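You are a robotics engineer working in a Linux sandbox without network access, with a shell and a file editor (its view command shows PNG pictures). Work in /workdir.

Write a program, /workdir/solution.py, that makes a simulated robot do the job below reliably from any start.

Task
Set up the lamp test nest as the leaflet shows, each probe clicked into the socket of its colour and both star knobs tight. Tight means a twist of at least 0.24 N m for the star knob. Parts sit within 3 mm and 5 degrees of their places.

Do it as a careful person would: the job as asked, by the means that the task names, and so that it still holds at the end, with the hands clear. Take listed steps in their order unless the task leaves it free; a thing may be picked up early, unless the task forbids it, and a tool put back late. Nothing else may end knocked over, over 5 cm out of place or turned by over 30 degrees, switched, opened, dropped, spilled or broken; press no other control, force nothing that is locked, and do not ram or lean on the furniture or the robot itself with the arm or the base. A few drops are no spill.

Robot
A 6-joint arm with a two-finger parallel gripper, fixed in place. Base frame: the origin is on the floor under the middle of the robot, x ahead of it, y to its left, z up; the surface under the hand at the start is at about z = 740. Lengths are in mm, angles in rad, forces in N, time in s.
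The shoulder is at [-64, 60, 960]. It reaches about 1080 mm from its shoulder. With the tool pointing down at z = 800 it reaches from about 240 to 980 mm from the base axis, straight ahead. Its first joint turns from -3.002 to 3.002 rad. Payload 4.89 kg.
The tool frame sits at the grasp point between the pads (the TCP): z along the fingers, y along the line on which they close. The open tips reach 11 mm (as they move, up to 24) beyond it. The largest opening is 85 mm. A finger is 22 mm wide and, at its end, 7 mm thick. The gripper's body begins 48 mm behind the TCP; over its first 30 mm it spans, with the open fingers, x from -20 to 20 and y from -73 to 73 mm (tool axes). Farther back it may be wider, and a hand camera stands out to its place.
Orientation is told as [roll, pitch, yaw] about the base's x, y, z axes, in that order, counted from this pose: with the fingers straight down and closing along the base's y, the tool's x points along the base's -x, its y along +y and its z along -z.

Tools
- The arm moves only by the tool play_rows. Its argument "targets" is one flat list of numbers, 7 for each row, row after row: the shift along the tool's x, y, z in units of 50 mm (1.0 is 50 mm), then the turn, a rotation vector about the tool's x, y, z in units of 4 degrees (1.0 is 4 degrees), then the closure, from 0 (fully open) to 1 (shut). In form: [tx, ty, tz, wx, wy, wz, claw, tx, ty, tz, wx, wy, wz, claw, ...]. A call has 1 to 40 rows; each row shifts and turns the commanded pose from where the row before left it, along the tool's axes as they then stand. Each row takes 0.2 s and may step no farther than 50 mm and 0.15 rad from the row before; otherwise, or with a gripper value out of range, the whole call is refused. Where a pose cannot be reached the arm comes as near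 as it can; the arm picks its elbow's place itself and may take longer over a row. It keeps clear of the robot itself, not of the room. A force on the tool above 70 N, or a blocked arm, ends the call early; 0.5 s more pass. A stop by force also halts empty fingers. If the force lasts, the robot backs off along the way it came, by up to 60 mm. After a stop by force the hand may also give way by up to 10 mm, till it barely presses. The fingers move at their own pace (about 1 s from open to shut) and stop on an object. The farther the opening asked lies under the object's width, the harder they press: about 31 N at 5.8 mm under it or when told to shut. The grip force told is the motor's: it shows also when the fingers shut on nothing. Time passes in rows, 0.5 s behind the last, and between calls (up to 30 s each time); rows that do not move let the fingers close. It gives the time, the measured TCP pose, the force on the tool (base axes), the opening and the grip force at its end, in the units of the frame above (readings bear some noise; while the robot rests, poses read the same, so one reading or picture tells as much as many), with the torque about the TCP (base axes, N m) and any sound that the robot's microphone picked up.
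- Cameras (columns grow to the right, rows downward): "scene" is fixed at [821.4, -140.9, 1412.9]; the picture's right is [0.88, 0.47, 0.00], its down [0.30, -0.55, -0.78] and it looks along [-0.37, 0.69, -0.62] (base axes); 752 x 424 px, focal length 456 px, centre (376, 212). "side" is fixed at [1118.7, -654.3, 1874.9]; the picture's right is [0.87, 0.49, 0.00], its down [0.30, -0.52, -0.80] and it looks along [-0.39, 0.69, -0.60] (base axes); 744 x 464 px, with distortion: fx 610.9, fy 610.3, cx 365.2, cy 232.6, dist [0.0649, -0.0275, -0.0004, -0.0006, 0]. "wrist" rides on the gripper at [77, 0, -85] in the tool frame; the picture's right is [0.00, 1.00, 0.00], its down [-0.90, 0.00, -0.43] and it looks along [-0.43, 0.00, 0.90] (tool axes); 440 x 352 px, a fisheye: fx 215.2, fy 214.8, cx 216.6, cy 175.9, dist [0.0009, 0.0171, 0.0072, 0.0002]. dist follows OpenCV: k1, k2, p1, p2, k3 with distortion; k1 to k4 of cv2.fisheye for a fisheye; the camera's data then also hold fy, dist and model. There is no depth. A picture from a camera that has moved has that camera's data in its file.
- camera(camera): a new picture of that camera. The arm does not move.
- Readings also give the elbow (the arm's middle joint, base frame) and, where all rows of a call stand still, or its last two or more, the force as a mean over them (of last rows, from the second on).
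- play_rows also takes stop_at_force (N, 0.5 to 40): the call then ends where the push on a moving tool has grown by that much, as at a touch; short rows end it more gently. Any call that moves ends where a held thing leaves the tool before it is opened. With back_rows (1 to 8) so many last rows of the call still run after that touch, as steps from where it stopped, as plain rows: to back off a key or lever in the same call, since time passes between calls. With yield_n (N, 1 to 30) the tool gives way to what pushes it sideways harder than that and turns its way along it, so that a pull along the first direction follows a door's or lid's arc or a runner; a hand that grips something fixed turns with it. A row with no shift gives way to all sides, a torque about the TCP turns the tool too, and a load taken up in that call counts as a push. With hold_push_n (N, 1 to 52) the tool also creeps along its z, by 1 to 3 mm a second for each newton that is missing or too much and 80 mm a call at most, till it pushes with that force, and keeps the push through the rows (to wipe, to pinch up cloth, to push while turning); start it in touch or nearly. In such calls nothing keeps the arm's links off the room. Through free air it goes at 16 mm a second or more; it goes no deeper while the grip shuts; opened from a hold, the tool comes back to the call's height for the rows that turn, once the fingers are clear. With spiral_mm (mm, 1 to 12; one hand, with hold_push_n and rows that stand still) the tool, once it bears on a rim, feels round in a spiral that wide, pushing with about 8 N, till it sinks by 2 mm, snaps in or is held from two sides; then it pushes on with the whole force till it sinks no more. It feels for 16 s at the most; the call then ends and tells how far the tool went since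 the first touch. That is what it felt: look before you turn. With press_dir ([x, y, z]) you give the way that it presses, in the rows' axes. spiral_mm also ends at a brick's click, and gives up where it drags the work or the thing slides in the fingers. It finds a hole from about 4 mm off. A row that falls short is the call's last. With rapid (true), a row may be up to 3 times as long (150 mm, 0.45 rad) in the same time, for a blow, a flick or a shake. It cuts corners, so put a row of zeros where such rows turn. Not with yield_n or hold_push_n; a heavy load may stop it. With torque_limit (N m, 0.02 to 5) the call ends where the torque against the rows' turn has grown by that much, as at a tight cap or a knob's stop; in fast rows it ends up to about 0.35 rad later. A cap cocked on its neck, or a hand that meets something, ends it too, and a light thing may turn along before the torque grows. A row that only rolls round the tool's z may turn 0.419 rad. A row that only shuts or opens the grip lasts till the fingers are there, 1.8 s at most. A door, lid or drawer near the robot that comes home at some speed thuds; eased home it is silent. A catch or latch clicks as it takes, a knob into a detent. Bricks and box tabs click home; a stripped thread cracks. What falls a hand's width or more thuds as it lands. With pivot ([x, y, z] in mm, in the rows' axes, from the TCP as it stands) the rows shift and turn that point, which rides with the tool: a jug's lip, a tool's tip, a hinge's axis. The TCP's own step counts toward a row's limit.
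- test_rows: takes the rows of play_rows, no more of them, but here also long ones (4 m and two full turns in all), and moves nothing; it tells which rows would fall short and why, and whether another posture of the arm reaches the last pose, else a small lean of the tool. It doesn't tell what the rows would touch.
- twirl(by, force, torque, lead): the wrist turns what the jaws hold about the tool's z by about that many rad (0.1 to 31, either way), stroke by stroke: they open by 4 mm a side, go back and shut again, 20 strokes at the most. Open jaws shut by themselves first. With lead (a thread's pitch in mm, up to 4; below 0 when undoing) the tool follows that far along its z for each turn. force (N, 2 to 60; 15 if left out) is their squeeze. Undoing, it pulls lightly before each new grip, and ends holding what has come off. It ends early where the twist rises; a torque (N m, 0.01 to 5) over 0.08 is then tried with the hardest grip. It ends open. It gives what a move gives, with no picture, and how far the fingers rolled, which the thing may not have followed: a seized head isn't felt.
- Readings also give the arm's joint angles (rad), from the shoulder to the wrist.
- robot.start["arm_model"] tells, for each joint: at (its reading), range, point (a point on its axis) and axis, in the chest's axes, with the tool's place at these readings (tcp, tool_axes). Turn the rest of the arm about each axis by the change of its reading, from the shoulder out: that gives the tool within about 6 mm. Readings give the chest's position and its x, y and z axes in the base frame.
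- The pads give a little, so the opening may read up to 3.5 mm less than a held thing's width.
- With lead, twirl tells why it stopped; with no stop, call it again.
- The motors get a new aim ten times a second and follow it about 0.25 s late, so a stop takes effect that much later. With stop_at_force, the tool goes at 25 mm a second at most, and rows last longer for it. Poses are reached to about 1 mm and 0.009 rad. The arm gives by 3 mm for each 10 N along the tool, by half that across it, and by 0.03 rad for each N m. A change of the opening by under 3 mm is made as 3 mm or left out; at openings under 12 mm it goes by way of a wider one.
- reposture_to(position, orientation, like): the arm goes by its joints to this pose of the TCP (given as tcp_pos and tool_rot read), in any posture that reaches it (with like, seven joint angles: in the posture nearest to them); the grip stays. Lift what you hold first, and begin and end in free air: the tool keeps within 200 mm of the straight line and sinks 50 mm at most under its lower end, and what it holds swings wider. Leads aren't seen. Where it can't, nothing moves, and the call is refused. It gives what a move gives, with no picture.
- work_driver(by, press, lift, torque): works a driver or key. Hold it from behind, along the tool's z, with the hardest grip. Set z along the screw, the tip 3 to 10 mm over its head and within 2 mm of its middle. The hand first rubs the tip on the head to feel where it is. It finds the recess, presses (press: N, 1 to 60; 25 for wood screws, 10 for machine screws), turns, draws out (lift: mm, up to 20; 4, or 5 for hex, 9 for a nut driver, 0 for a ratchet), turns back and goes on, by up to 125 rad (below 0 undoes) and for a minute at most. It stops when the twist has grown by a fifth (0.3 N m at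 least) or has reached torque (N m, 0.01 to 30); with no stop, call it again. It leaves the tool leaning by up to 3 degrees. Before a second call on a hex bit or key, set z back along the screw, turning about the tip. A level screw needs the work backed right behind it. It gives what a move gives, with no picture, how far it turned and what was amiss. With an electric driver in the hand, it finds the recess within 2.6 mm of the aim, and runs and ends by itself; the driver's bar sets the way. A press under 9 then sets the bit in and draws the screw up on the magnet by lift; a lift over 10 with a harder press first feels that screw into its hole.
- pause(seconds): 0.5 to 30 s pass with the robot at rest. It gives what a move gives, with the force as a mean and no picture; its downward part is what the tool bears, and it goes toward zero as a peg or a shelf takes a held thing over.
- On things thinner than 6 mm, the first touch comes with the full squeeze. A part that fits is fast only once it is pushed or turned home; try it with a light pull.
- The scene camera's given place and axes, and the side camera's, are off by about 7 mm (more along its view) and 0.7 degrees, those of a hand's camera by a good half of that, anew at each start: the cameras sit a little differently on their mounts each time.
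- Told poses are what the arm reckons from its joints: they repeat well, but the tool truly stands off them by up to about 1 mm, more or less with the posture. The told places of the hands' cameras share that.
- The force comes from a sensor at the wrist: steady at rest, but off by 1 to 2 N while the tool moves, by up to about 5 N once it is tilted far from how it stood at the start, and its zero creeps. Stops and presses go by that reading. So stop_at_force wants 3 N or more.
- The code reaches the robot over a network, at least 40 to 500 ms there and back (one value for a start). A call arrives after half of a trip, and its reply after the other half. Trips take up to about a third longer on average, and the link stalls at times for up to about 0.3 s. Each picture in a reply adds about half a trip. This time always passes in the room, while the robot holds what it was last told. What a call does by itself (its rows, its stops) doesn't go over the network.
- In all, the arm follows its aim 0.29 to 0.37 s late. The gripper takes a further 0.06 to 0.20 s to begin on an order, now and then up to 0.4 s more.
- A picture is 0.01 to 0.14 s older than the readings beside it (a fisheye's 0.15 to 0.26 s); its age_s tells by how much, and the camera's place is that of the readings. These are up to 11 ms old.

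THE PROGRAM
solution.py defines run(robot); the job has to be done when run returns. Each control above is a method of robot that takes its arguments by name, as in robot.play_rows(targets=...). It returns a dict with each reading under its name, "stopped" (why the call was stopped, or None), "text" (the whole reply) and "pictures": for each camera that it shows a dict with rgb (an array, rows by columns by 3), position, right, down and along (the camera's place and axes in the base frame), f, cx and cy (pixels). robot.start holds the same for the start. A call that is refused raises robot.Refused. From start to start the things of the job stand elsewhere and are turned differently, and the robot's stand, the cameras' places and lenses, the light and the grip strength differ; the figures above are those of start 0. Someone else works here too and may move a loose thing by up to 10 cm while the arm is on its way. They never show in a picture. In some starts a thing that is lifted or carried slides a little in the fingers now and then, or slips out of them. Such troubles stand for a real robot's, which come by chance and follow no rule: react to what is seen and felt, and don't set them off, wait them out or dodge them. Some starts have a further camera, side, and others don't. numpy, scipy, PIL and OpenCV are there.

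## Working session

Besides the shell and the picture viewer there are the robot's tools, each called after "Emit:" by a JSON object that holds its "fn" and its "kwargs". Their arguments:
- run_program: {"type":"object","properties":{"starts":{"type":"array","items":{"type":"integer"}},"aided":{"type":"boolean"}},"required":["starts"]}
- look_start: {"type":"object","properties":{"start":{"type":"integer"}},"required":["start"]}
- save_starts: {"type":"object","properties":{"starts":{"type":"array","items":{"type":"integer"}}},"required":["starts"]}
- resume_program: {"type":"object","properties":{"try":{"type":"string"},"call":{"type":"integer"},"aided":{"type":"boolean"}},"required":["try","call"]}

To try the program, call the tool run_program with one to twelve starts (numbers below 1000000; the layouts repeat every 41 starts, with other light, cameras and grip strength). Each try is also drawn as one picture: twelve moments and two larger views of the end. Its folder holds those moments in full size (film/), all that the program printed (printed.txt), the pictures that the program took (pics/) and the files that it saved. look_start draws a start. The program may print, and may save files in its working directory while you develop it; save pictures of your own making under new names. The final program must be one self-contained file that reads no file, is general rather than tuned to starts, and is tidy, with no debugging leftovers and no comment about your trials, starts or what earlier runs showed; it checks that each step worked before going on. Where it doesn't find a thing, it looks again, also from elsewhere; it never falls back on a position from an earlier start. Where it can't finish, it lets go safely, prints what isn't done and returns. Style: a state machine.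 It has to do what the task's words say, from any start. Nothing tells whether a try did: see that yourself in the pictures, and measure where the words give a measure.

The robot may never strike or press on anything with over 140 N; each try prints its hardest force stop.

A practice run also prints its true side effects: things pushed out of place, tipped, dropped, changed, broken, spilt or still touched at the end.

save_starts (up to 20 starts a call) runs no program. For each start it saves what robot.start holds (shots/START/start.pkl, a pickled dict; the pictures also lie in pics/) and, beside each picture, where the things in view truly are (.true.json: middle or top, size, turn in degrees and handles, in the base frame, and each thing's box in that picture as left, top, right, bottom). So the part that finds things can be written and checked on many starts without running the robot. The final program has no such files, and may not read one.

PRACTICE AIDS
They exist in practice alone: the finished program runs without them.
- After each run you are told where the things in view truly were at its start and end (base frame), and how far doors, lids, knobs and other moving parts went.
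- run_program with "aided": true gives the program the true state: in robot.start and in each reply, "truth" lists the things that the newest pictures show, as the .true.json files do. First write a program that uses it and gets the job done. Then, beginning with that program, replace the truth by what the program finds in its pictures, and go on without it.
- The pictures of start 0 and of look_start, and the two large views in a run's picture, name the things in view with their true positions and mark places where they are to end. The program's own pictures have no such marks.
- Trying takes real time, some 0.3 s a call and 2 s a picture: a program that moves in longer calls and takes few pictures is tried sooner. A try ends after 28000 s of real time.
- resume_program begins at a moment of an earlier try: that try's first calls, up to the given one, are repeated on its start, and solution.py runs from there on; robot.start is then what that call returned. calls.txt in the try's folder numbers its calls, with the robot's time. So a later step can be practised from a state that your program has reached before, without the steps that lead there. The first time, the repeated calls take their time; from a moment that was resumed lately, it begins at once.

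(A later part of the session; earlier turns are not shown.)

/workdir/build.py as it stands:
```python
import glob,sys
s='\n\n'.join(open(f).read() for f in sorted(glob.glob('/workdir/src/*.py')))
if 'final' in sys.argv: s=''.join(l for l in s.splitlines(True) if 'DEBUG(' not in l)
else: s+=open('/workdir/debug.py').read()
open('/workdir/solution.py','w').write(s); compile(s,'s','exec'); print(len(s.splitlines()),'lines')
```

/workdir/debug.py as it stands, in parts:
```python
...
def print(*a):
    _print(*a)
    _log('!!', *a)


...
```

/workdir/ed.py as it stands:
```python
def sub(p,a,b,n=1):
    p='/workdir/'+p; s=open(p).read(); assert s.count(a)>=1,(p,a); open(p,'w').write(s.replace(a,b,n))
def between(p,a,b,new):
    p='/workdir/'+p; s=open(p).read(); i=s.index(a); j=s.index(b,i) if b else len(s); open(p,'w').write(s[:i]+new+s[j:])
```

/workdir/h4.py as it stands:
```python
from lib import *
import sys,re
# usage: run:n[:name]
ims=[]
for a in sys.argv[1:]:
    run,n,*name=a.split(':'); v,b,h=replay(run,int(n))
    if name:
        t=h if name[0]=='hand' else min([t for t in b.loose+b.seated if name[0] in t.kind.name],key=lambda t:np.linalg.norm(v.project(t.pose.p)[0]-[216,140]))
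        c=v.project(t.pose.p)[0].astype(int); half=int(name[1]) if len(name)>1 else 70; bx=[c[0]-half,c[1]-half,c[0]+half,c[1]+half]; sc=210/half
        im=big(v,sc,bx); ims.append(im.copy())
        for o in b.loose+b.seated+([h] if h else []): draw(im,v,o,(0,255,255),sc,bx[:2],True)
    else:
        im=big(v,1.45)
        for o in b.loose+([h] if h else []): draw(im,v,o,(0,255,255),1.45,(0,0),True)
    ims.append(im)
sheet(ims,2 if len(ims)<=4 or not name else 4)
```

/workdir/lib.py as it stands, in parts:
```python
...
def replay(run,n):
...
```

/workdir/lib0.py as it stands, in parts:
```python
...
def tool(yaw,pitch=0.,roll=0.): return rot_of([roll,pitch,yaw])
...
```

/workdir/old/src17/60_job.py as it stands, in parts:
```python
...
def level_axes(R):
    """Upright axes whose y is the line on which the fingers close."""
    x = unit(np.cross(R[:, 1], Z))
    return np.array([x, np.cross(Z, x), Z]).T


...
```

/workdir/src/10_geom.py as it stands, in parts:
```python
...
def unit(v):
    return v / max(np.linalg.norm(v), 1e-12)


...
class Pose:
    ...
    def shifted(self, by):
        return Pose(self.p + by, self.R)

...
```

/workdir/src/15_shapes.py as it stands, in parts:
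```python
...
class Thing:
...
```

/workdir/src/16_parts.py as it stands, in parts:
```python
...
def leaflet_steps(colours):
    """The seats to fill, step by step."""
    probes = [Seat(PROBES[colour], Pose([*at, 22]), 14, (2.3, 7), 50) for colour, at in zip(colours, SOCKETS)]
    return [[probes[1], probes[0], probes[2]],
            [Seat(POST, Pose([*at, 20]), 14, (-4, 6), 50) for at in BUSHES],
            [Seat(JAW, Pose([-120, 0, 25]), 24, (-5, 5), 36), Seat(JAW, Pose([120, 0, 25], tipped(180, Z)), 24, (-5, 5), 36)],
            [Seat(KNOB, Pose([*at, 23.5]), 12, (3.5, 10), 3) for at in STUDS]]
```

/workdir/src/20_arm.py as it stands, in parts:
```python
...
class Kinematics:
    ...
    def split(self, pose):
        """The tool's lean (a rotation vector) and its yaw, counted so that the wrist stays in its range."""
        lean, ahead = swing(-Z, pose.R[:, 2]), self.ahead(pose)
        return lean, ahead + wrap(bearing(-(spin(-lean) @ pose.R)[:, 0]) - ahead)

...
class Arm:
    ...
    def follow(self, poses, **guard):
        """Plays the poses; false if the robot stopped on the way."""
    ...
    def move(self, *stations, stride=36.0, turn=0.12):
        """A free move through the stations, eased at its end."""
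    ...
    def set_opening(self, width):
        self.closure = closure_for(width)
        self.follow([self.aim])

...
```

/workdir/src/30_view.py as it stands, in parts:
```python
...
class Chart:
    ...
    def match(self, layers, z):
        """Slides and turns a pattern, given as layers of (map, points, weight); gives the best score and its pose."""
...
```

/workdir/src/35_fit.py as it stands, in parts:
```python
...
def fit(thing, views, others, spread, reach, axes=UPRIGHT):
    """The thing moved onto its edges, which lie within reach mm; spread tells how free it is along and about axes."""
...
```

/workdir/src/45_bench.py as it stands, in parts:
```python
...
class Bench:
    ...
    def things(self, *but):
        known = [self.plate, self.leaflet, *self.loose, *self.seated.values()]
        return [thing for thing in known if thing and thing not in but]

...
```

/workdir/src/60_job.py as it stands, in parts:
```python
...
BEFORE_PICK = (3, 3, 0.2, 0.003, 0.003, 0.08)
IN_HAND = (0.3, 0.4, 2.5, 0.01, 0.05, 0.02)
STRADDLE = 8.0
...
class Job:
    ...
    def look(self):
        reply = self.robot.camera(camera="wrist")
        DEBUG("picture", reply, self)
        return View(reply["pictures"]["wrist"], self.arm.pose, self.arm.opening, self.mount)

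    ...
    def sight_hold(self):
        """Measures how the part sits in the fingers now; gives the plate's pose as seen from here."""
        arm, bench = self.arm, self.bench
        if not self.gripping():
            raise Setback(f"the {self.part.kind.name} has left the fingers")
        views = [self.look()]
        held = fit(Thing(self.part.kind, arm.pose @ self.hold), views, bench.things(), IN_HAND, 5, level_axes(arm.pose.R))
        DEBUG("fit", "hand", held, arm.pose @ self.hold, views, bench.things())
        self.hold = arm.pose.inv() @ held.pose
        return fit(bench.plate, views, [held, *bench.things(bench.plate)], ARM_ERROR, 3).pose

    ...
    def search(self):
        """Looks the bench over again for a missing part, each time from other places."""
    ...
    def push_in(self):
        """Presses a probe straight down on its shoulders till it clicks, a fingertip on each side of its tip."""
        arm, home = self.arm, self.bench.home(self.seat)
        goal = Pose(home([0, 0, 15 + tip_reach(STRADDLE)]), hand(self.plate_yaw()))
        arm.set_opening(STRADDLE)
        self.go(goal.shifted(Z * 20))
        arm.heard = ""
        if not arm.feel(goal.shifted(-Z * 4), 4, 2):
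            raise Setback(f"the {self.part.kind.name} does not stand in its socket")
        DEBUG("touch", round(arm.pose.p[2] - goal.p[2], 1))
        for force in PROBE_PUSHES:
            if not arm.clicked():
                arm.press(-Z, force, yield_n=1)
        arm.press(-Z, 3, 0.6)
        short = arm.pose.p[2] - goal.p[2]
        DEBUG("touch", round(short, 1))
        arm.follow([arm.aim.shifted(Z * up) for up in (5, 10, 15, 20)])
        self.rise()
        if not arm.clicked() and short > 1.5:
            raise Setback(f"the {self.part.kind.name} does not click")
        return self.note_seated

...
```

```bash
cd /workdir; sed -i 's/b.loose+b.seated/b.loose+list(b.seated.values())/g' h4.py; grep -H "truth hand.*probe" runs/019_*/log.txt | awk -F'true-fit' '{split($2,a,"]"); n=split(a[1],b," "); if (b[n]>3) print}' | cut -c1-170;  python3 h4.py 019_start1038:33:hand 019_start1038:34:hand 019_start1038:21:hand 019_start1038:23:hand
```

```text
runs/019_start1036/log.txt:   truth hand green probe true-expected [-0.2  0.4  3.6] true-fit [-0.2  0.3  4.5] tilt 0 fit 1.2 exp 0.3 yaw 0.0 fit 0.2
runs/019_start1038/log.txt:   truth hand green probe true-expected [-0.6  0.7  1.9] true-fit [-0.5  0.3  3.9] tilt 0 fit 0.5 exp 0.3 yaw 14.0 fit 15.0
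runs/019_start1038/log.txt:   truth hand green probe true-expected [-0.8  0.5  3.9] true-fit [-0.8  0.7  5.3] tilt 1 fit 1.5 exp 0.3 yaw 14.0 fit 15.0
runs/019_start1043/log.txt:   truth hand yellow probe true-expected [-0.8 -0.6  2.8] true-fit [-1.  -0.6  4.4] tilt 1 fit 3.0 exp 0.2 yaw -13.0 fit -15.1
runs/019_start1043/log.txt:   truth hand yellow probe true-expected [-0.3 -0.7  3.5] true-fit [-0.2 -0.8  4.1] tilt 1 fit 3.4 exp 3.0 yaw -13.0 fit -15.0
runs/019_start1043/log.txt:   truth hand yellow probe true-expected [-0.6 -0.2  4.5] true-fit [-0.5 -0.1  5.1] tilt 3 fit 0.8 exp 0.2 yaw -12.0 fit -15.0
```

View /workdir/v/a.png

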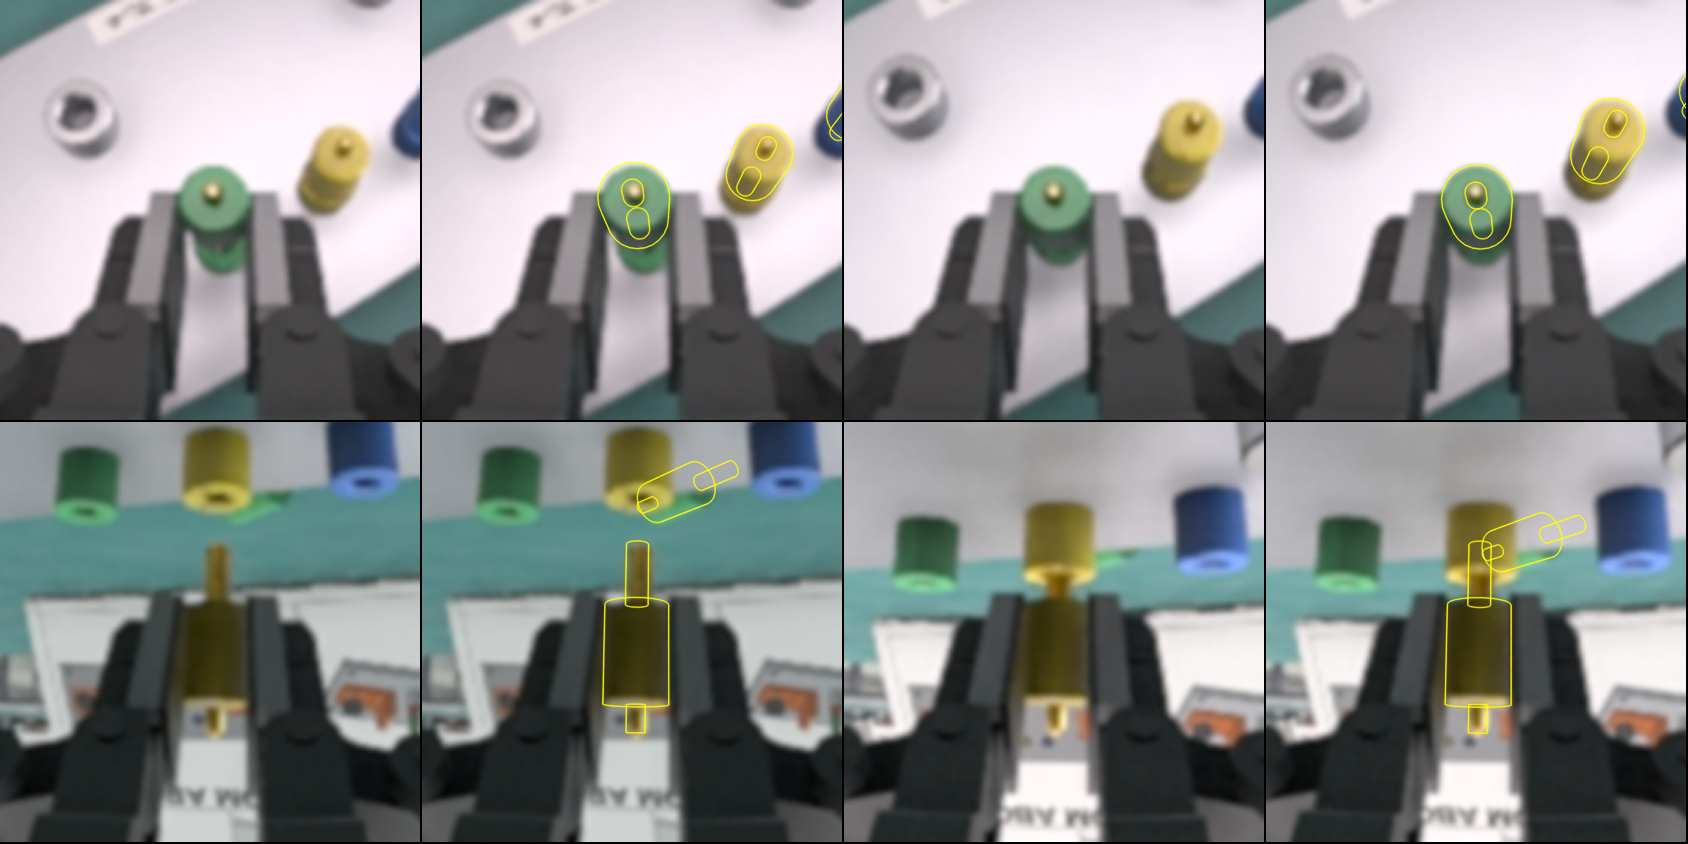

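```bash
cd /workdir; for f in runs/019_*/log.txt; do grep -E "^PICK|truth pick|truth hand" $f | awk '/^PICK/{p=$0;n=0;next} /truth pick/{q=$0;next} /truth hand/{if(n++==0 && p~/probe/) print p "|" q "|" $0}'; done | python3 -c "
import sys,re,numpy as np
for l in sys.stdin:
    v=[np.array(list(map(float,x.split()))) for x in re.findall(r'true-\w+ \[(.*?)\]',l)]
    print(re.search(r'grasp (.*?) \| put (.*?) o',l).groups(),'pick: exp',v[0],'fit',v[1],'hand: exp',v[2],'fit',v[3])
" | sort -k3,3 -k8,8 | cut -c1-200
```

```text
('c2.2 lean 45 o28 w14', 'c2.0 lean 45') pick: exp [ 0.7  0.1 -0.1] fit [ 0.2  0.  -0.1] hand: exp [-0.1 -0.2  0.6] fit [-0.1 -0.4 -0.3]
('c2.2 lean 45 o28 w14', 'c2.0 lean 45') pick: exp [ 1.6  0.3 -0.6] fit [-0.1 -0.3 -0.6] hand: exp [ 0.4  0.4 -1.1] fit [ 0.2  0.1 -0.9]
('c2.2 lean 45 o28 w14', 'c2.0 lean 45') pick: exp [-0.1  0.4 -0.1] fit [-0.2  0.3 -0. ] hand: exp [-0.5  0.6 -0.9] fit [-0.5 -0.  -1.3]
('c2.2 lean 45 o28 w14', 'c2.0 lean 45') pick: exp [-0.2 -1.5  0.1] fit [-1.3 -1.4  0.2] hand: exp [-0.2  0.5  0.4] fit [-0.2  0.  -0.2]
('c2.2 lean 45 o28 w14', 'c2.0 lean 45') pick: exp [-0.7  0.9 -0. ] fit [-0.6  0.6 -0. ] hand: exp [-0.8  0.2  0. ] fit [-0.9  0.   0.1]
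('c2.2 lean 45 o28 w14', 'c2.1 lean 45') pick: exp [ 1.3 -0.1  0. ] fit [ 0.6 -0.5  0. ] hand: exp [-0.   1.5 -0. ] fit [-0.1  1.3 -0.8]
('c2.3 lean 45 o28 w14', 'c2.0 lean 45') pick: exp [ 0.1 -0.6 -1.1] fit [-1.1 -0.1 -1.1] hand: exp [ 0.4 -0.3 -1.8] fit [ 0.4 -0.4 -1.7]
('c2.4 lean 45 o28 w14', 'c2.1 lean 45') pick: exp [ 0.5  0.3 -0.3] fit [ 0.3 -0.4 -0.2] hand: exp [-1.1  0.3  0.4] fit [-1.2 -0.4 -0.2]
('c2.4 lean 45 o28 w14', 'c2.1 lean 45') pick: exp [ 1.  -1.  -0.8] fit [ 0.5 -0.5 -0.8] hand: exp [-0.5 -1.1 -0.2] fit [-0.6 -1.5 -1. ]
('c2.5 lean 45 o28 w14', 'c2.0 lean 45') pick: exp [-0.  -0.7 -0.2] fit [-0.1 -0.2 -0.2] hand: exp [ 0.6  0.4 -1.4] fit [ 0.5  0.2 -0.9]
('c2.6 lean 45 o19 w14', 'c2.0 lean 45') pick: exp [-0.5  0.  -0. ] fit [-0.7  0.1 -0. ] hand: exp [-1.5 -0.7 -1.4] fit [-1.5 -1.3 -1.8]
('c2.6 lean 45 o23 w14', 'c1.3 lean 45') pick: exp [ 0.1  0.4 -1.4] fit [-1.5 -0.1 -1.4] hand: exp [ 1.1  0.2 -0.9] fit [ 1.  -0.2 -0.7]
('c2.6 lean 45 o28 w14', 'c1.3 lean 45') pick: exp [ 0.3  0.4 -0.3] fit [ 0.2 -0.5 -0.3] hand: exp [-0.6  0.3 -0.6] fit [-0.7  0.  -1. ]
('c2.6 lean 45 o28 w14', 'c1.3 lean 45') pick: exp [-0.2 -0.2  0.6] fit [-0.6 -0.4  0.6] hand: exp [0.4 0.5 1.1] fit [0.4 0.2 2.7]
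('c2.6 lean 45 o28 w14', 'c1.3 lean 45') pick: exp [-0.6 -0.2 -0.3] fit [-0.1 -0.3 -0.2] hand: exp [-1.  -0.9 -0.4] fit [-1.  -1.2 -1.1]
('c2.6 lean 45 o28 w14', 'c1.4 lean 45') pick: exp [ 0.1 -1.3 -1.1] fit [-0.4 -1.  -1.1] hand: exp [-0.8  0.1  0.4] fit [-0.8 -0.1  2.7]
('c2.9 lean 45 o28 w14', 'c1.3 lean 45') pick: exp [-0.9  0.2 -0.4] fit [-1.2  0.2 -0.4] hand: exp [-0.1 -0.3 -0.6] fit [-0.1 -0.5 -0.9]
('c2.9 lean 45 o28 w14', 'c3.5 lean 45') pick: exp [ 0.4  0.1 -0.1] fit [-0.4  0.2 -0.1] hand: exp [ 0.4  0.2 -0.6] fit [ 0.3 -0.4 -0.9]
('c3.0 lean 45 o19 w14', 'c1.3 lean 45') pick: exp [ 0.7 -0.3  0.2] fit [-1.  -1.2  0.3] hand: exp [-0.6  0.7  1.9] fit [-0.5  0.3  3.9]
('c2.1 lean 55 o28 w14', 'c1.3 lean 35') pick: exp [0.1 0.2 0.5] fit [0.2 0.1 0.5] hand: exp [-0. -0.  1.] fit [-0.1  0.   0.4]
('c2.1 lean 55 o28 w14', 'c1.4 lean 35') pick: exp [ 0.1 -1.  -0.3] fit [-0.6 -0.9 -0.3] hand: exp [ 1.2  0.2 -1.3] fit [ 1.1 -0.5 -2.2]
('c2.1 lean 55 o28 w14', 'c1.4 lean 35') pick: exp [ 0.2 -1.3 -0.4] fit [ 0.3 -1.1 -0.4] hand: exp [-0.4  0.1 -1.4] fit [-0.5 -0.4 -2.1]
('c2.1 lean 55 o28 w14', 'c1.4 lean 35') pick: exp [ 0.3  0.5 -0.3] fit [-0.7  0.5 -0.2] hand: exp [ 0.4 -0.6  0.1] fit [ 0.3 -0.3  0. ]
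('c2.1 lean 55 o28 w14', 'c1.4 lean 35') pick: exp [ 0.3 -0.2 -0.5] fit [-0.5 -0.4 -0.5] hand: exp [ 1.1 -0.2 -0.3] fit [ 1.  -0.8 -0.4]
('c2.1 lean 55 o28 w14', 'c1.4 lean 35') pick: exp [ 0.4 -0.2 -0.3] fit [-0.1  0.4 -0.3] hand: exp [ 0.7  0.4 -0.8] fit [ 0.7 -0.4 -0.9]
('c2.1 lean 55 o28 w14', 'c1.4 lean 35') pick: exp [ 0.5  0.  -0.6] fit [-1.   0.2 -0.6] hand: exp [ 1.1  0.3 -1. ] fit [ 1.  0. -1.]
('c2.1 lean 55 o28 w14', 'c1.4 lean 35') pick: exp [ 0.5 -0.5 -0.2] fit [-0.1 -1.  -0.2] hand: exp [-0.  -0.1 -1.2] fit [-0.1 -0.2 -1.5]
('c2.1 lean 55 o28 w14', 'c1.4 lean 35') pick: exp [ 0.6 -0.1 -0.8] fit [ 0.2 -0.1 -0.7] hand: exp [ 1.8  0.3 -0.6] fit [ 1.7 -0.5 -1.7]
('c2.1 lean 55 o28 w14', 'c1.4 lean 35') pick: exp [-0.1  0.4 -0.8] fit [-1.1  0.6 -0.8] hand: exp [ 1.7  1.3 -1.1] fit [ 1.6  0.9 -1.3]
('c2.1 lean 55 o28 w14', 'c1.4 lean 35') pick: exp [-0.2  1.  -0.8] fit [-0.8  0.2 -0.8] hand: exp [ 1.3  0.  -0.3] fit [ 1.3 -0.9 -1. ]
('c2.1 lean 55 o28 w14', 'c1.4 lean 35') pick: exp [-0.3  0.  -0.2] fit [ 0.   0.2 -0.2] hand: exp [ 0.3 -0.2  0.6] fit [ 0.2 -0.3 -0.1]
('c2.1 lean 55 o28 w14', 'c1.4 lean 35') pick: exp [-0.3 -1.  -0.8] fit [-0.5 -0.7 -0.8] hand: exp [ 0.5 -1.2 -1.6] fit [ 0.4 -2.  -1.6]
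('c2.1 lean 55 o28 w14', 'c1.4 lean 35') pick: exp [-0.3 -1.1 -0.7] fit [-0.5 -1.1 -0.7] hand: exp [-0.3 -1.4 -0.4] fit [-0.4 -1.9 -0.8]
('c2.3 lean 55 o28 w14', 'c1.4 lean 35') pick: exp [ 0.4 -0.7  0. ] fit [ 0.1 -0.4  0. ] hand: exp [-0.2 -0.1 -0.1] fit [-0.3 -0.3 -0.7]
('c2.3 lean 55 o28 w14', 'c1.4 lean 35') pick: exp [-0.1 -0.4 -0.7] fit [-1.3 -0.6 -0.7] hand: exp [0.9 0.8 0.1] fit [ 0.8  0.6 -0.2]
('c2.8 lean 55 o19 w14', 'c1.4 lean 35') pick: exp [ 0.7 -0.6  0.4] fit [-0.2 -1.1  0.4] hand: exp [0.9 0.6 0.3] fit [0.8 0.6 0.2]
```

```bash
cd /workdir; grep -n -B6 -A4 "'snap'" runs/019_start1034/log.txt | sed -n 12,26p | cut -c1-220; for s in 1037 1040 1043; do echo; grep -B14 -A14 "has not found" runs/019_start$s/log.txt | grep -v "fit hand\|truth pick\|fit pick" | cut -c1-250 | sed 's/stopped in row [0-9]*: //; s/the force on the tool changed by as much as was aske/touch/'; done
```

```text
--
136-PUSH_IN blue probe t=232 cpu=32 wall=261 
137-     r 238.7 [490.8, 610.4, 822.9] F [0.3, 1.1, 0.9] M [-0.13, 0.06, -0.01] o 7.2 0.0 stopped in row 10: the force on the tool changed by as much as was ask {}
138-   touch 4.5
139-     r 240.6 [490.8, 610.9, 822.5] F [-0.2, 1.4, 13.9] M [-0.22, 0.0, -0.01] o 7.2 0.4  {}
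140-     r 242.4 [490.7, 610.9, 822.4] F [-0.6, 0.5, 17.6] M [-0.19, 0.03, -0.01] o 7.2 0.1  {}
141-     r 244.3 [490.5, 610.7, 821.7] F [-0.8, 0.0, 21.3] M [-0.21, 0.12, -0.01] o 7.2 0.3  {}
142:     r 246.4 [489.9, 610.1, 817.7] F [0.0, 0.1, 1.5] M [-0.2, -0.02, -0.02] o 7.2 0.1 stopped in row 5: the force on the tool passed its limit at 70 N (the  {'heard': 'snap'}
143-   touch -0.7
144-NOTE_SEATED blue probe t=251 cpu=32 wall=273 
145-CHOOSE blue probe t=251 cpu=32 wall=273 
146-INSPECT green probe t=251 cpu=32 wall=273 
--
178-PUSH_IN green probe t=340 cpu=35 wall=334 
179-     r 346.9 [538.8, 562.5, 822.9] F [0.5, 0.7, -0.2] M [-0.07, 0.04, -0.02] o 7.2 0.0 stopped in row 11: the force on the tool changed by as much as was ask {}

PLAN yellow probe t=68 cpu=26 wall=150 
PICK yellow probe t=68 cpu=27 wall=151 at [704.8 577.6 747.3] tilt 90 | grasp c2.4 lean 45 o28 w14 | put c2.1 lean 45 o28 bring
BRING yellow probe t=88 cpu=27 wall=160 
   truth hand yellow probe true-expected [-1.1  0.3  0.4] true-fit [-1.2 -0.4 -0.2] tilt 1 fit 0.9 exp 0.3 yaw -149.0 fit 29.9
     r 98.8 [639.2, 504.4, 806.9] F [-1.8, 1.0, -0.4] M [-0.1, -0.17, -0.21] o 13.9 33.0 touch {}
   truth hand yellow probe true-expected [-0.8 -0.7 -0.2] true-fit [-0.8 -0.8 -0.3] tilt 1 fit 0.1 exp 0.1 yaw -149.0 fit 29.9
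   short 12.9
   truth hand yellow probe true-expected [ 0.  -0.   1.9] true-fit [ 0.1 -0.4 -0.6] tilt 3 fit 3.4 exp 1.7 yaw -132.0 fit 34.0
   short 9.2
!! The yellow probe has not found its seat.
   truth hand yellow probe true-expected [-0.3  0.  -0.8] true-fit [-0.3  0.  -1. ] tilt 2 fit 3.0 exp 3.0 yaw -133.0 fit 33.2
     r 121.6 [641.1, 503.4, 806.3] F [-2.0, 1.7, -0.1] M [-0.16, -0.15, -0.21] o 13.9 33.0 touch {}
   truth hand yellow probe true-expected [-0.2 -0.7 -0.5] true-fit [-0.3 -0.8 -0.4] tilt 2 fit 1.1 exp 0.3 yaw -137.0 fit 29.2
   short 14.1
     r 126.4 [639.9, 504.1, 798.0] F [-1.8, 1.7, 0.1] M [-0.2, -0.15, -0.25] o 13.9 33.1 it sank and bears again, or is held from two sides;  {'the tool went since the first touch': [-1.2, 1.1, -8.0]}
   truth hand yellow probe true-expected [-0.3 -0.9 -0.6] true-fit [-0.3 -0.8 -0.8] tilt 2 fit 1.0 exp 0.9 yaw -137.0 fit 29.7
   short 6.4
DRIVE_HOME yellow probe t=126 cpu=28 wall=195 
     r 128.2 [639.7, 504.3, 797.3] F [-3.6, 0.5, 12.1] M [-0.1, -0.3, -0.25] o 13.9 33.1  {}
   short 6.0
   pressed 6.0

PICK yellow probe t=144 cpu=32 wall=207 at [196.4 538.9 747.3] tilt 90 | grasp c2.1 lean 55 o28 w14 | put c1.4 lean 35 o28 bring
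BRING yellow probe t=157 cpu=32 wall=213 
   truth hand yellow probe true-expected [ 1.2  0.2 -1.3] true-fit [ 1.1 -0.5 -2.2] tilt 1 fit 2.3 exp 0.3 yaw 18.0 fit 30.0
     r 165.5 [500.5, 506.7, 811.8] F [-0.4, -1.4, 0.2] M [0.14, 0.0, 0.09] o 13.6 41.2 touch {}
   truth hand yellow probe true-expected [ 1.4 -1.  -2.2] true-fit [ 1.3 -1.1 -1.2] tilt 1 fit 0.7 exp 0.2 yaw 18.0 fit 30.0
   short 14.6
     r 175.8 [498.7, 503.9, 802.8] F [-0.9, -0.3, 1.0] M [0.15, 0.05, 0.11] o 13.6 41.2 it sank and bears again, or is held from two sides;  {'the tool went since the first touch': [-1.9, -2.7, -8.9]}
   truth hand yellow probe true-expected [ 0.9 -0.6  0.2] true-fit [ 0.8 -1.2 -1.1] tilt 3 fit 2.9 exp 2.9 yaw 19.0 fit 29.3
   short 7.6
!! The yellow probe has not found its seat.
   truth hand yellow probe true-expected [ 1.  -0.8 -1.6] true-fit [ 0.9 -0.5 -2.4] tilt 3 fit 4.1 exp 3.0 yaw 19.0 fit 29.3
     r 180.9 [500.7, 505.8, 810.3] F [-0.1, -1.0, -0.3] M [0.1, 0.03, 0.06] o 13.6 40.5 touch {}
   truth hand yellow probe true-expected [ 0.4 -1.  -2.2] true-fit [ 0.3 -1.2 -1.2] tilt 3 fit 0.2 exp 0.4 yaw 20.0 fit 29.9
   short 13.7
     r 189.6 [497.4, 504.3, 802.7] F [1.0, -0.4, 0.5] M [0.08, 0.07, 0.05] o 13.6 40.3 it sank and bears again, or is held from two sides;  {'the tool went since the first touch': [-3.1, -1.3, -4.8]}
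   truth hand yellow probe true-expected [ 1.3 -1.8 -1. ] true-fit [ 1.3 -1.8 -1.3] tilt 4 fit 2.4 exp 1.4 yaw 21.0 fit 31.7
   short 6.8
DRIVE_HOME yellow probe t=190 cpu=32 wall=243 
     r 191.5 [497.5, 504.4, 802.4] F [-1.2, -2.1, 11.8] M [0.19, -0.08, 0.05] o 13.6 40.6  {}
   short 6.7
   pressed 6.7

CHOOSE  t=40 cpu=20 wall=122 
INSPECT yellow probe t=40 cpu=20 wall=122 
      rated #13 yellow probe [(0.74, 0.0), (0.49, -0.0), (0.13, 1.0)]
PLAN yellow probe t=62 cpu=21 wall=132 
PICK yellow probe t=62 cpu=22 wall=134 at [367.9 627.6 748.1] tilt 90 | grasp c2.6 lean 45 o28 w14 | put c1.4 lean 45 o28 bring
BRING yellow probe t=76 cpu=22 wall=140 
   truth hand yellow probe true-expected [-0.8  0.1  0.4] true-fit [-0.8 -0.1  2.7] tilt 1 fit 0.2 exp 0.1 yaw -13.0 fit -15.1
     r 86.5 [570.7, 615.7, 802.5] F [0.6, 0.7, -1.2] M [-0.07, 0.17, -0.01] o 13.9 32.1 the force on the tool changed by as much as was ask {}
   truth hand yellow probe true-expected [-0.8 -0.6  2.8] true-fit [-1.  -0.6  4.4] tilt 1 fit 3.0 exp 0.2 yaw -13.0 fit -15.1
   short 0.4
!! The yellow probe has not found its seat.
   truth hand yellow probe true-expected [-0.3 -0.7  3.5] true-fit [-0.2 -0.8  4.1] tilt 1 fit 3.4 exp 3.0 yaw -13.0 fit -15.0
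     r 92.4 [571.6, 615.0, 808.7] F [0.6, -0.7, -1.4] M [0.04, 0.24, -0.12] o 13.9 31.6 the force on the tool changed by as much as was ask {}
   truth hand yellow probe true-expected [-0.6 -0.2  4.5] true-fit [-0.5 -0.1  5.1] tilt 3 fit 0.8 exp 0.2 yaw -12.0 fit -15.0
   short 6.7
DRIVE_HOME yellow probe t=92 cpu=22 wall=154 
   short -1.3
   pressed -1.3
PUSH_IN yellow probe t=100 cpu=22 wall=158 
     r 109.2 [549.7, 621.2, 822.5] F [0.4, 0.8, 1.2] M [-0.07, 0.08, -0.01] o 7.2 0.2 the force on the tool changed by as much as was ask {}
   touch 3.8
     r 110.8 [549.4, 621.1, 821.1] F [-0.7, 0.0, 11.8] M [0.06, 0.08, 0.01] o 7.2 0.5  {}
     r 112.5 [549.1, 621.2, 817.4] F [-1.3, -1.2, 17.6] M [-0.03, 0.03, -0.01] o 7.2 0.3  {'heard': 'snap'}
```

View /workdir/runs/019_start1034/film.png

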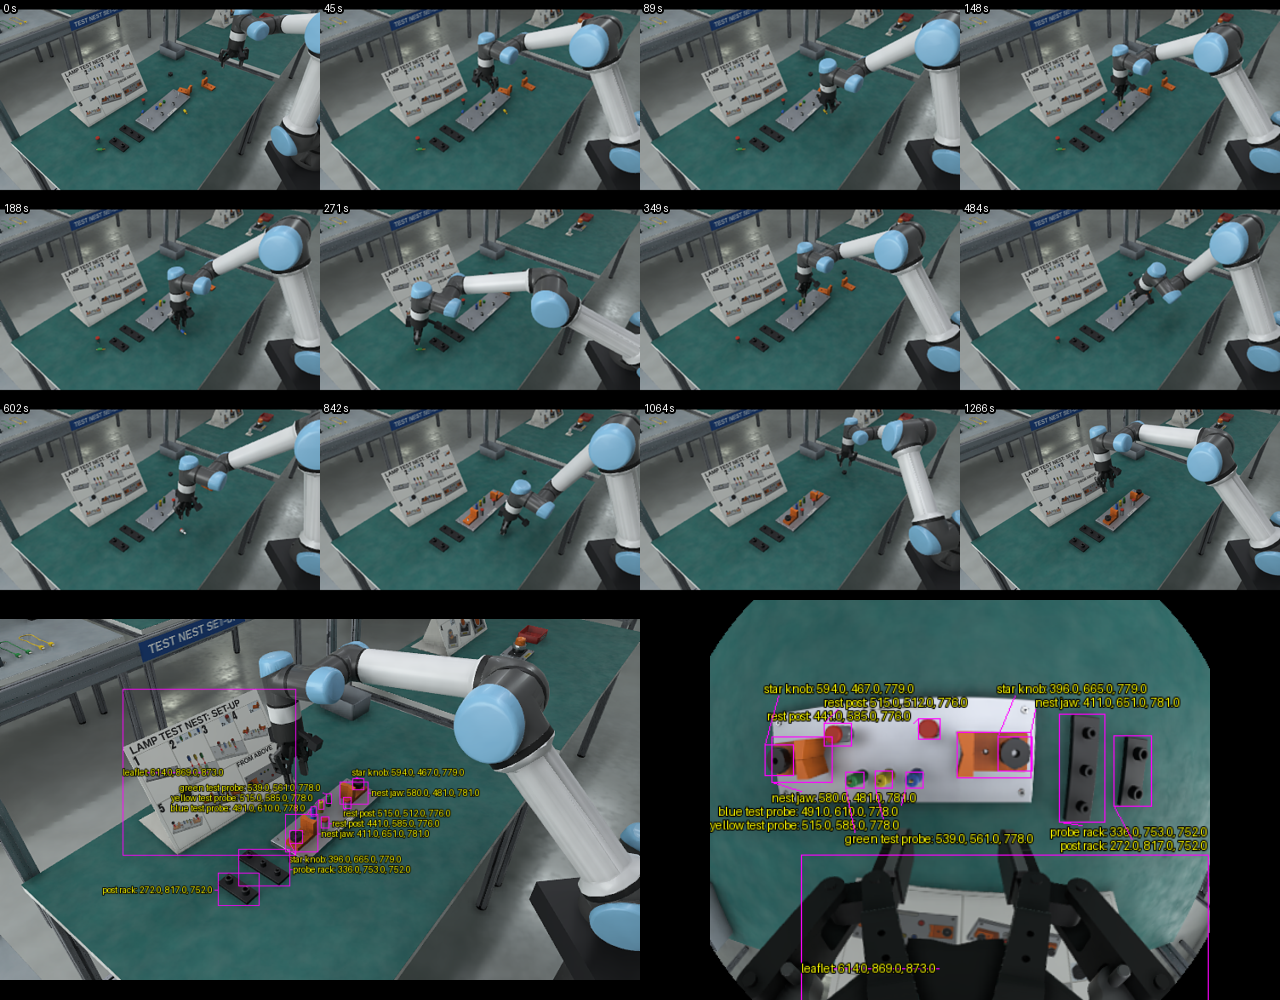

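```bash
cd /workdir; python3 - <<'E'
from ed import *
sub('src/16_parts.py','(2.3, 7), 50)','(2, 8), 50)')
sub('src/60_job.py','IN_HAND = (0.3, 0.4, 2.5, 0.01, 0.05, 0.02)','HELD_SIDE_ON = (0.3, 0.4, 2.5, 0.01, 0.05, 0.02)\nHELD_END_ON = (1.5, 0.4, 0.2, 0.01, 0.02, 0.02)')
sub('src/60_job.py','''        views = [self.look()]
        held = fit(Thing(self.part.kind, arm.pose @ self.hold), views, bench.things(), IN_HAND, 5, level_axes(arm.pose.R))
''','''        views, held = [self.look()], Thing(self.part.kind, arm.pose @ self.hold)
        end_on = abs(unit(held.pose.p - views[0].pose.p)[2]) > 0.93
        held = fit(held, views, bench.things(), HELD_END_ON if end_on else HELD_SIDE_ON, 5, level_axes(arm.pose.R))
''')
sub('src/60_job.py','''        arm.follow([arm.aim.shifted(Z * up) for up in (5, 10, 15, 20)])
''','''        arm.set_opening(STRADDLE + 8)
        arm.move(arm.aim.shifted(Z * 20), stride=7)
''')
E
cat > t11.py <<'E'
from lib import *
import re,os
res=[]
for d in sorted(glob.glob('/workdir/runs/019_*')):
    for l in open(d+'/log.txt'):
        m=re.match(r'   fit hand (.*) #(\d+)',l)
        if not m: continue
        v,b,h=replay(os.path.basename(d),int(m.group(2)))
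        s=abs(unit(h.pose.p-v.pose.p)[2])
        if s<.85: continue
        t=min([t for t in v.truth if t['name'].replace(' test','')==h.kind.name],key=lambda t:np.linalg.norm(t['centre']-h.pose.p)); A=level_axes(v.tool.R)
        print(d[-4:],m.group(2),h.kind.name,'%.2f'%s,(t['centre']-h.pose.p)@A,*[(t['centre']-fit(h,[v],b.things(),sp,5,A).pose.p)@A for sp in (HELD_SIDE_ON,HELD_END_ON)])
E
python3 t11.py | sort -k5,5 | head -60
```

```text
1029 58 nest jaw 0.90 [-1.26 -0.43  0.19] [-1.35 -0.42  0.04] [-1.38 -0.42  0.11]
1029 63 nest jaw 0.90 [-1.1   0.07  0.36] [-1.26  0.06  0.28] [-1.31  0.06  0.34]
1029 57 nest jaw 0.91 [-0.98 -0.45 -0.02] [-1.4  -0.83  0.41] [-1.4  -0.83  0.26]
1029 62 nest jaw 0.91 [-0.19  0.8  -0.55] [-0.72  0.86 -0.04] [-0.78  0.85 -0.35]
1031 62 nest jaw 0.91 [-1.64 -0.03  0.08] [-1.72 -0.03 -0.09] [-1.74 -0.03 -0.02]
1031 67 nest jaw 0.91 [-1.25 -0.11 -0.29] [-1.39 -0.15 -0.36] [-1.44 -0.14 -0.3 ]
1034 96 nest jaw 0.91 [-2.8   0.06 -0.09] [-3.09  0.05 -0.16] [-3.13  0.04 -0.11]
1042 57 nest jaw 0.91 [-1.18 -0.12 -0.83] [-1.29 -0.12 -0.95] [-1.32 -0.13 -0.9 ]
1042 62 nest jaw 0.91 [-0.01  0.1   0.11] [-0.17  0.1  -0.03] [-0.21  0.1   0.07]
1031 61 nest jaw 0.92 [-1.13  0.11 -0.3 ] [-1.74 -0.03 -0.34] [-1.86 -0.03 -0.29]
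1031 66 nest jaw 0.92 [-0.64 -0.13  0.25] [-1.21 -0.59  0.27] [-1.35 -0.59  0.27]
1034 84 nest jaw 0.92 [ 0.68 -0.14 -2.19] [ 0.38 -0.28  0.79] [ 0.16 -0.26 -1.74]
1034 95 nest jaw 0.92 [-1.77  0.63 -1.41] [-2.27  0.57 -0.17] [-2.26  0.6  -1.08]
1037 59 nest jaw 0.92 [-1.63 -0.8   1.28] [-1.73 -0.8   1.17] [-1.75 -0.81  1.23]
1037 69 nest jaw 0.92 [-0.63 -0.37  0.79] [-0.68 -0.38  0.47] [-0.69 -0.38  0.71]
1038 54 nest jaw 0.92 [-1.95  0.15  0.15] [-2.34 -0.34  1.14] [-2.27 -0.34  0.67]
1038 55 nest jaw 0.92 [-2.17 -0.98  1.36] [-2.21 -1.    1.18] [-2.23 -1.    1.28]
1039 68 nest jaw 0.92 [-1.56 -0.75  0.09] [-1.8  -0.79 -0.13] [-1.87 -0.79  0.05]
1040 76 nest jaw 0.92 [-0.56 -0.91  1.05] [-0.7  -0.91  0.92] [-0.78 -0.9   0.99]
1040 81 nest jaw 0.92 [-0.91 -0.6   0.18] [-1.09 -0.61  0.09] [-1.25 -0.58  0.19]
1041 63 nest jaw 0.92 [-0.72 -0.2   0.11] [-0.92 -0.2  -0.03] [-1.06 -0.17  0.1 ]
1042 56 nest jaw 0.92 [-0.65 -0.1  -0.76] [-1.36 -0.37 -0.25] [-1.46 -0.38 -0.39]
1042 61 nest jaw 0.92 [ 0.56 -0.76 -0.7 ] [-0.12 -0.69 -0.08] [-0.24 -0.7  -0.42]
1043 61 nest jaw 0.92 [-0.25 -0.05 -0.59] [-0.36 -0.04 -0.68] [-0.38 -0.04 -0.64]
rt24 59 nest jaw 0.92 [-1.57 -0.32 -0.53] [-2.2  -0.52  1.64] [-2.31 -0.51 -0.05]
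rt24 60 nest jaw 0.92 [-1.64 -0.91  2.31] [-1.74 -0.94  1.71] [-1.8  -0.94  2.14]
rt24 64 nest jaw 0.92 [-1.03 -0.08 -0.24] [-1.62 -0.12  1.91] [-1.8  -0.18  0.1 ]
rt24 65 nest jaw 0.92 [-1.23 -0.56  2.2 ] [-1.64 -0.57  1.75] [-1.85 -0.58  2.06]
1034 85 nest jaw 0.93 [0.29 0.   0.76] [ 0.2  -0.01  0.69] [ 0.16 -0.01  0.73]
1034 86 nest jaw 0.93 [-0.28 -0.19  0.96] [-0.07 -0.42  0.02] [-0.21 -0.41  0.53]
1036 52 nest jaw 0.93 [-0.27  0.    1.03] [-0.88 -0.5   1.69] [-0.84 -0.53  1.32]
1036 53 nest jaw 0.93 [-1.42 -0.6   1.13] [-1.59 -0.58  0.89] [-1.64 -0.58  1.04]
1036 58 nest jaw 0.93 [-0.08 -0.93  1.42] [-0.3  -0.94  1.28] [-0.35 -0.95  1.36]
1037 58 nest jaw 0.93 [-0.54 -0.04  0.12] [-0.99 -0.47  0.91] [-0.96 -0.46  0.55]
1037 68 nest jaw 0.93 [-1.23  0.09 -0.79] [-1.56 -0.3   0.38] [-1.48 -0.29 -0.38]
1038 59 nest jaw 0.93 [ 0.47 -0.29 -1.95] [-0.35 -0.71  1.35] [ 0.66 -0.42 -1.54]
1039 67 nest jaw 0.93 [-0.44 -0.29 -0.37] [-1.29 -0.46  0.31] [-1.47 -0.47 -0.07]
1040 75 nest jaw 0.93 [-0.06 -1.02 -0.5 ] [-0.52 -1.36  0.61] [-0.3  -1.43 -0.01]
1040 80 nest jaw 0.93 [-0.91 -0.04 -0.82] [-1.36 -0.54  0.43] [-1.33 -0.54 -0.47]
1041 62 nest jaw 0.93 [-0.11 -0.02 -0.96] [-0.58 -0.68  0.33] [-0.56 -0.69 -0.54]
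1043 60 nest jaw 0.93 [-0.14  0.13 -1.64] [-0.74 -0.27 -1.29] [-0.78 -0.28 -1.39]
1043 65 nest jaw 0.93 [ 0.02 -0.18 -6.39] [-1.09 -0.38 -1.03] [-1.53 -0.59 -6.08]
1036 57 nest jaw 0.94 [-0.15  0.    0.77] [-0.76 -0.47  1.33] [-0.83 -0.46  1.02]
1038 60 nest jaw 0.94 [-0.26 -0.24  1.33] [-0.51 -0.25  1.2 ] [-0.6  -0.25  1.27]
1043 66 nest jaw 0.96 [-1.33 -0.45 -1.03] [-1.46 -0.46 -1.07] [-1.47 -0.46 -1.04]
1043 18 yellow probe 0.97 [-0.56 -0.21  4.54] [-0.53 -0.09  5.12] [-0.44 -0.07  4.55]
1036 31 green probe 0.98 [0.37 0.47 1.13] [0.41 0.18 2.72] [-0.07  0.21  1.14]
1036 32 green probe 0.98 [-0.19  0.38  3.62] [-0.16  0.26  4.47] [-0.19  0.25  3.63]
1038 33 green probe 0.98 [-0.63  0.66  1.87] [-0.49  0.25  3.87] [-0.94  0.06  1.9 ]
1038 34 green probe 0.98 [-0.78  0.5   3.91] [-0.79  0.68  5.27] [-0.88  0.69  3.92]
1043 15 yellow probe 0.98 [-0.81  0.08  0.44] [-0.81 -0.15  2.75] [-1.54 -0.14  0.45]
1043 16 yellow probe 0.98 [-0.8  -0.56  2.85] [-0.96 -0.6   4.44] [-0.69 -0.47  2.87]
1043 17 yellow probe 0.98 [-0.3  -0.73  3.54] [-0.25 -0.78  4.13] [-0.28 -0.79  3.55]
```

```bash
cd /workdir; python3 - <<'E'
from ed import *
sub('src/60_job.py','end_on = abs(unit','end_on = held.kind.turned and abs(unit')
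E
python3 build.py; cp solution.py old/dev18.py
```

```text
1756 lines
```

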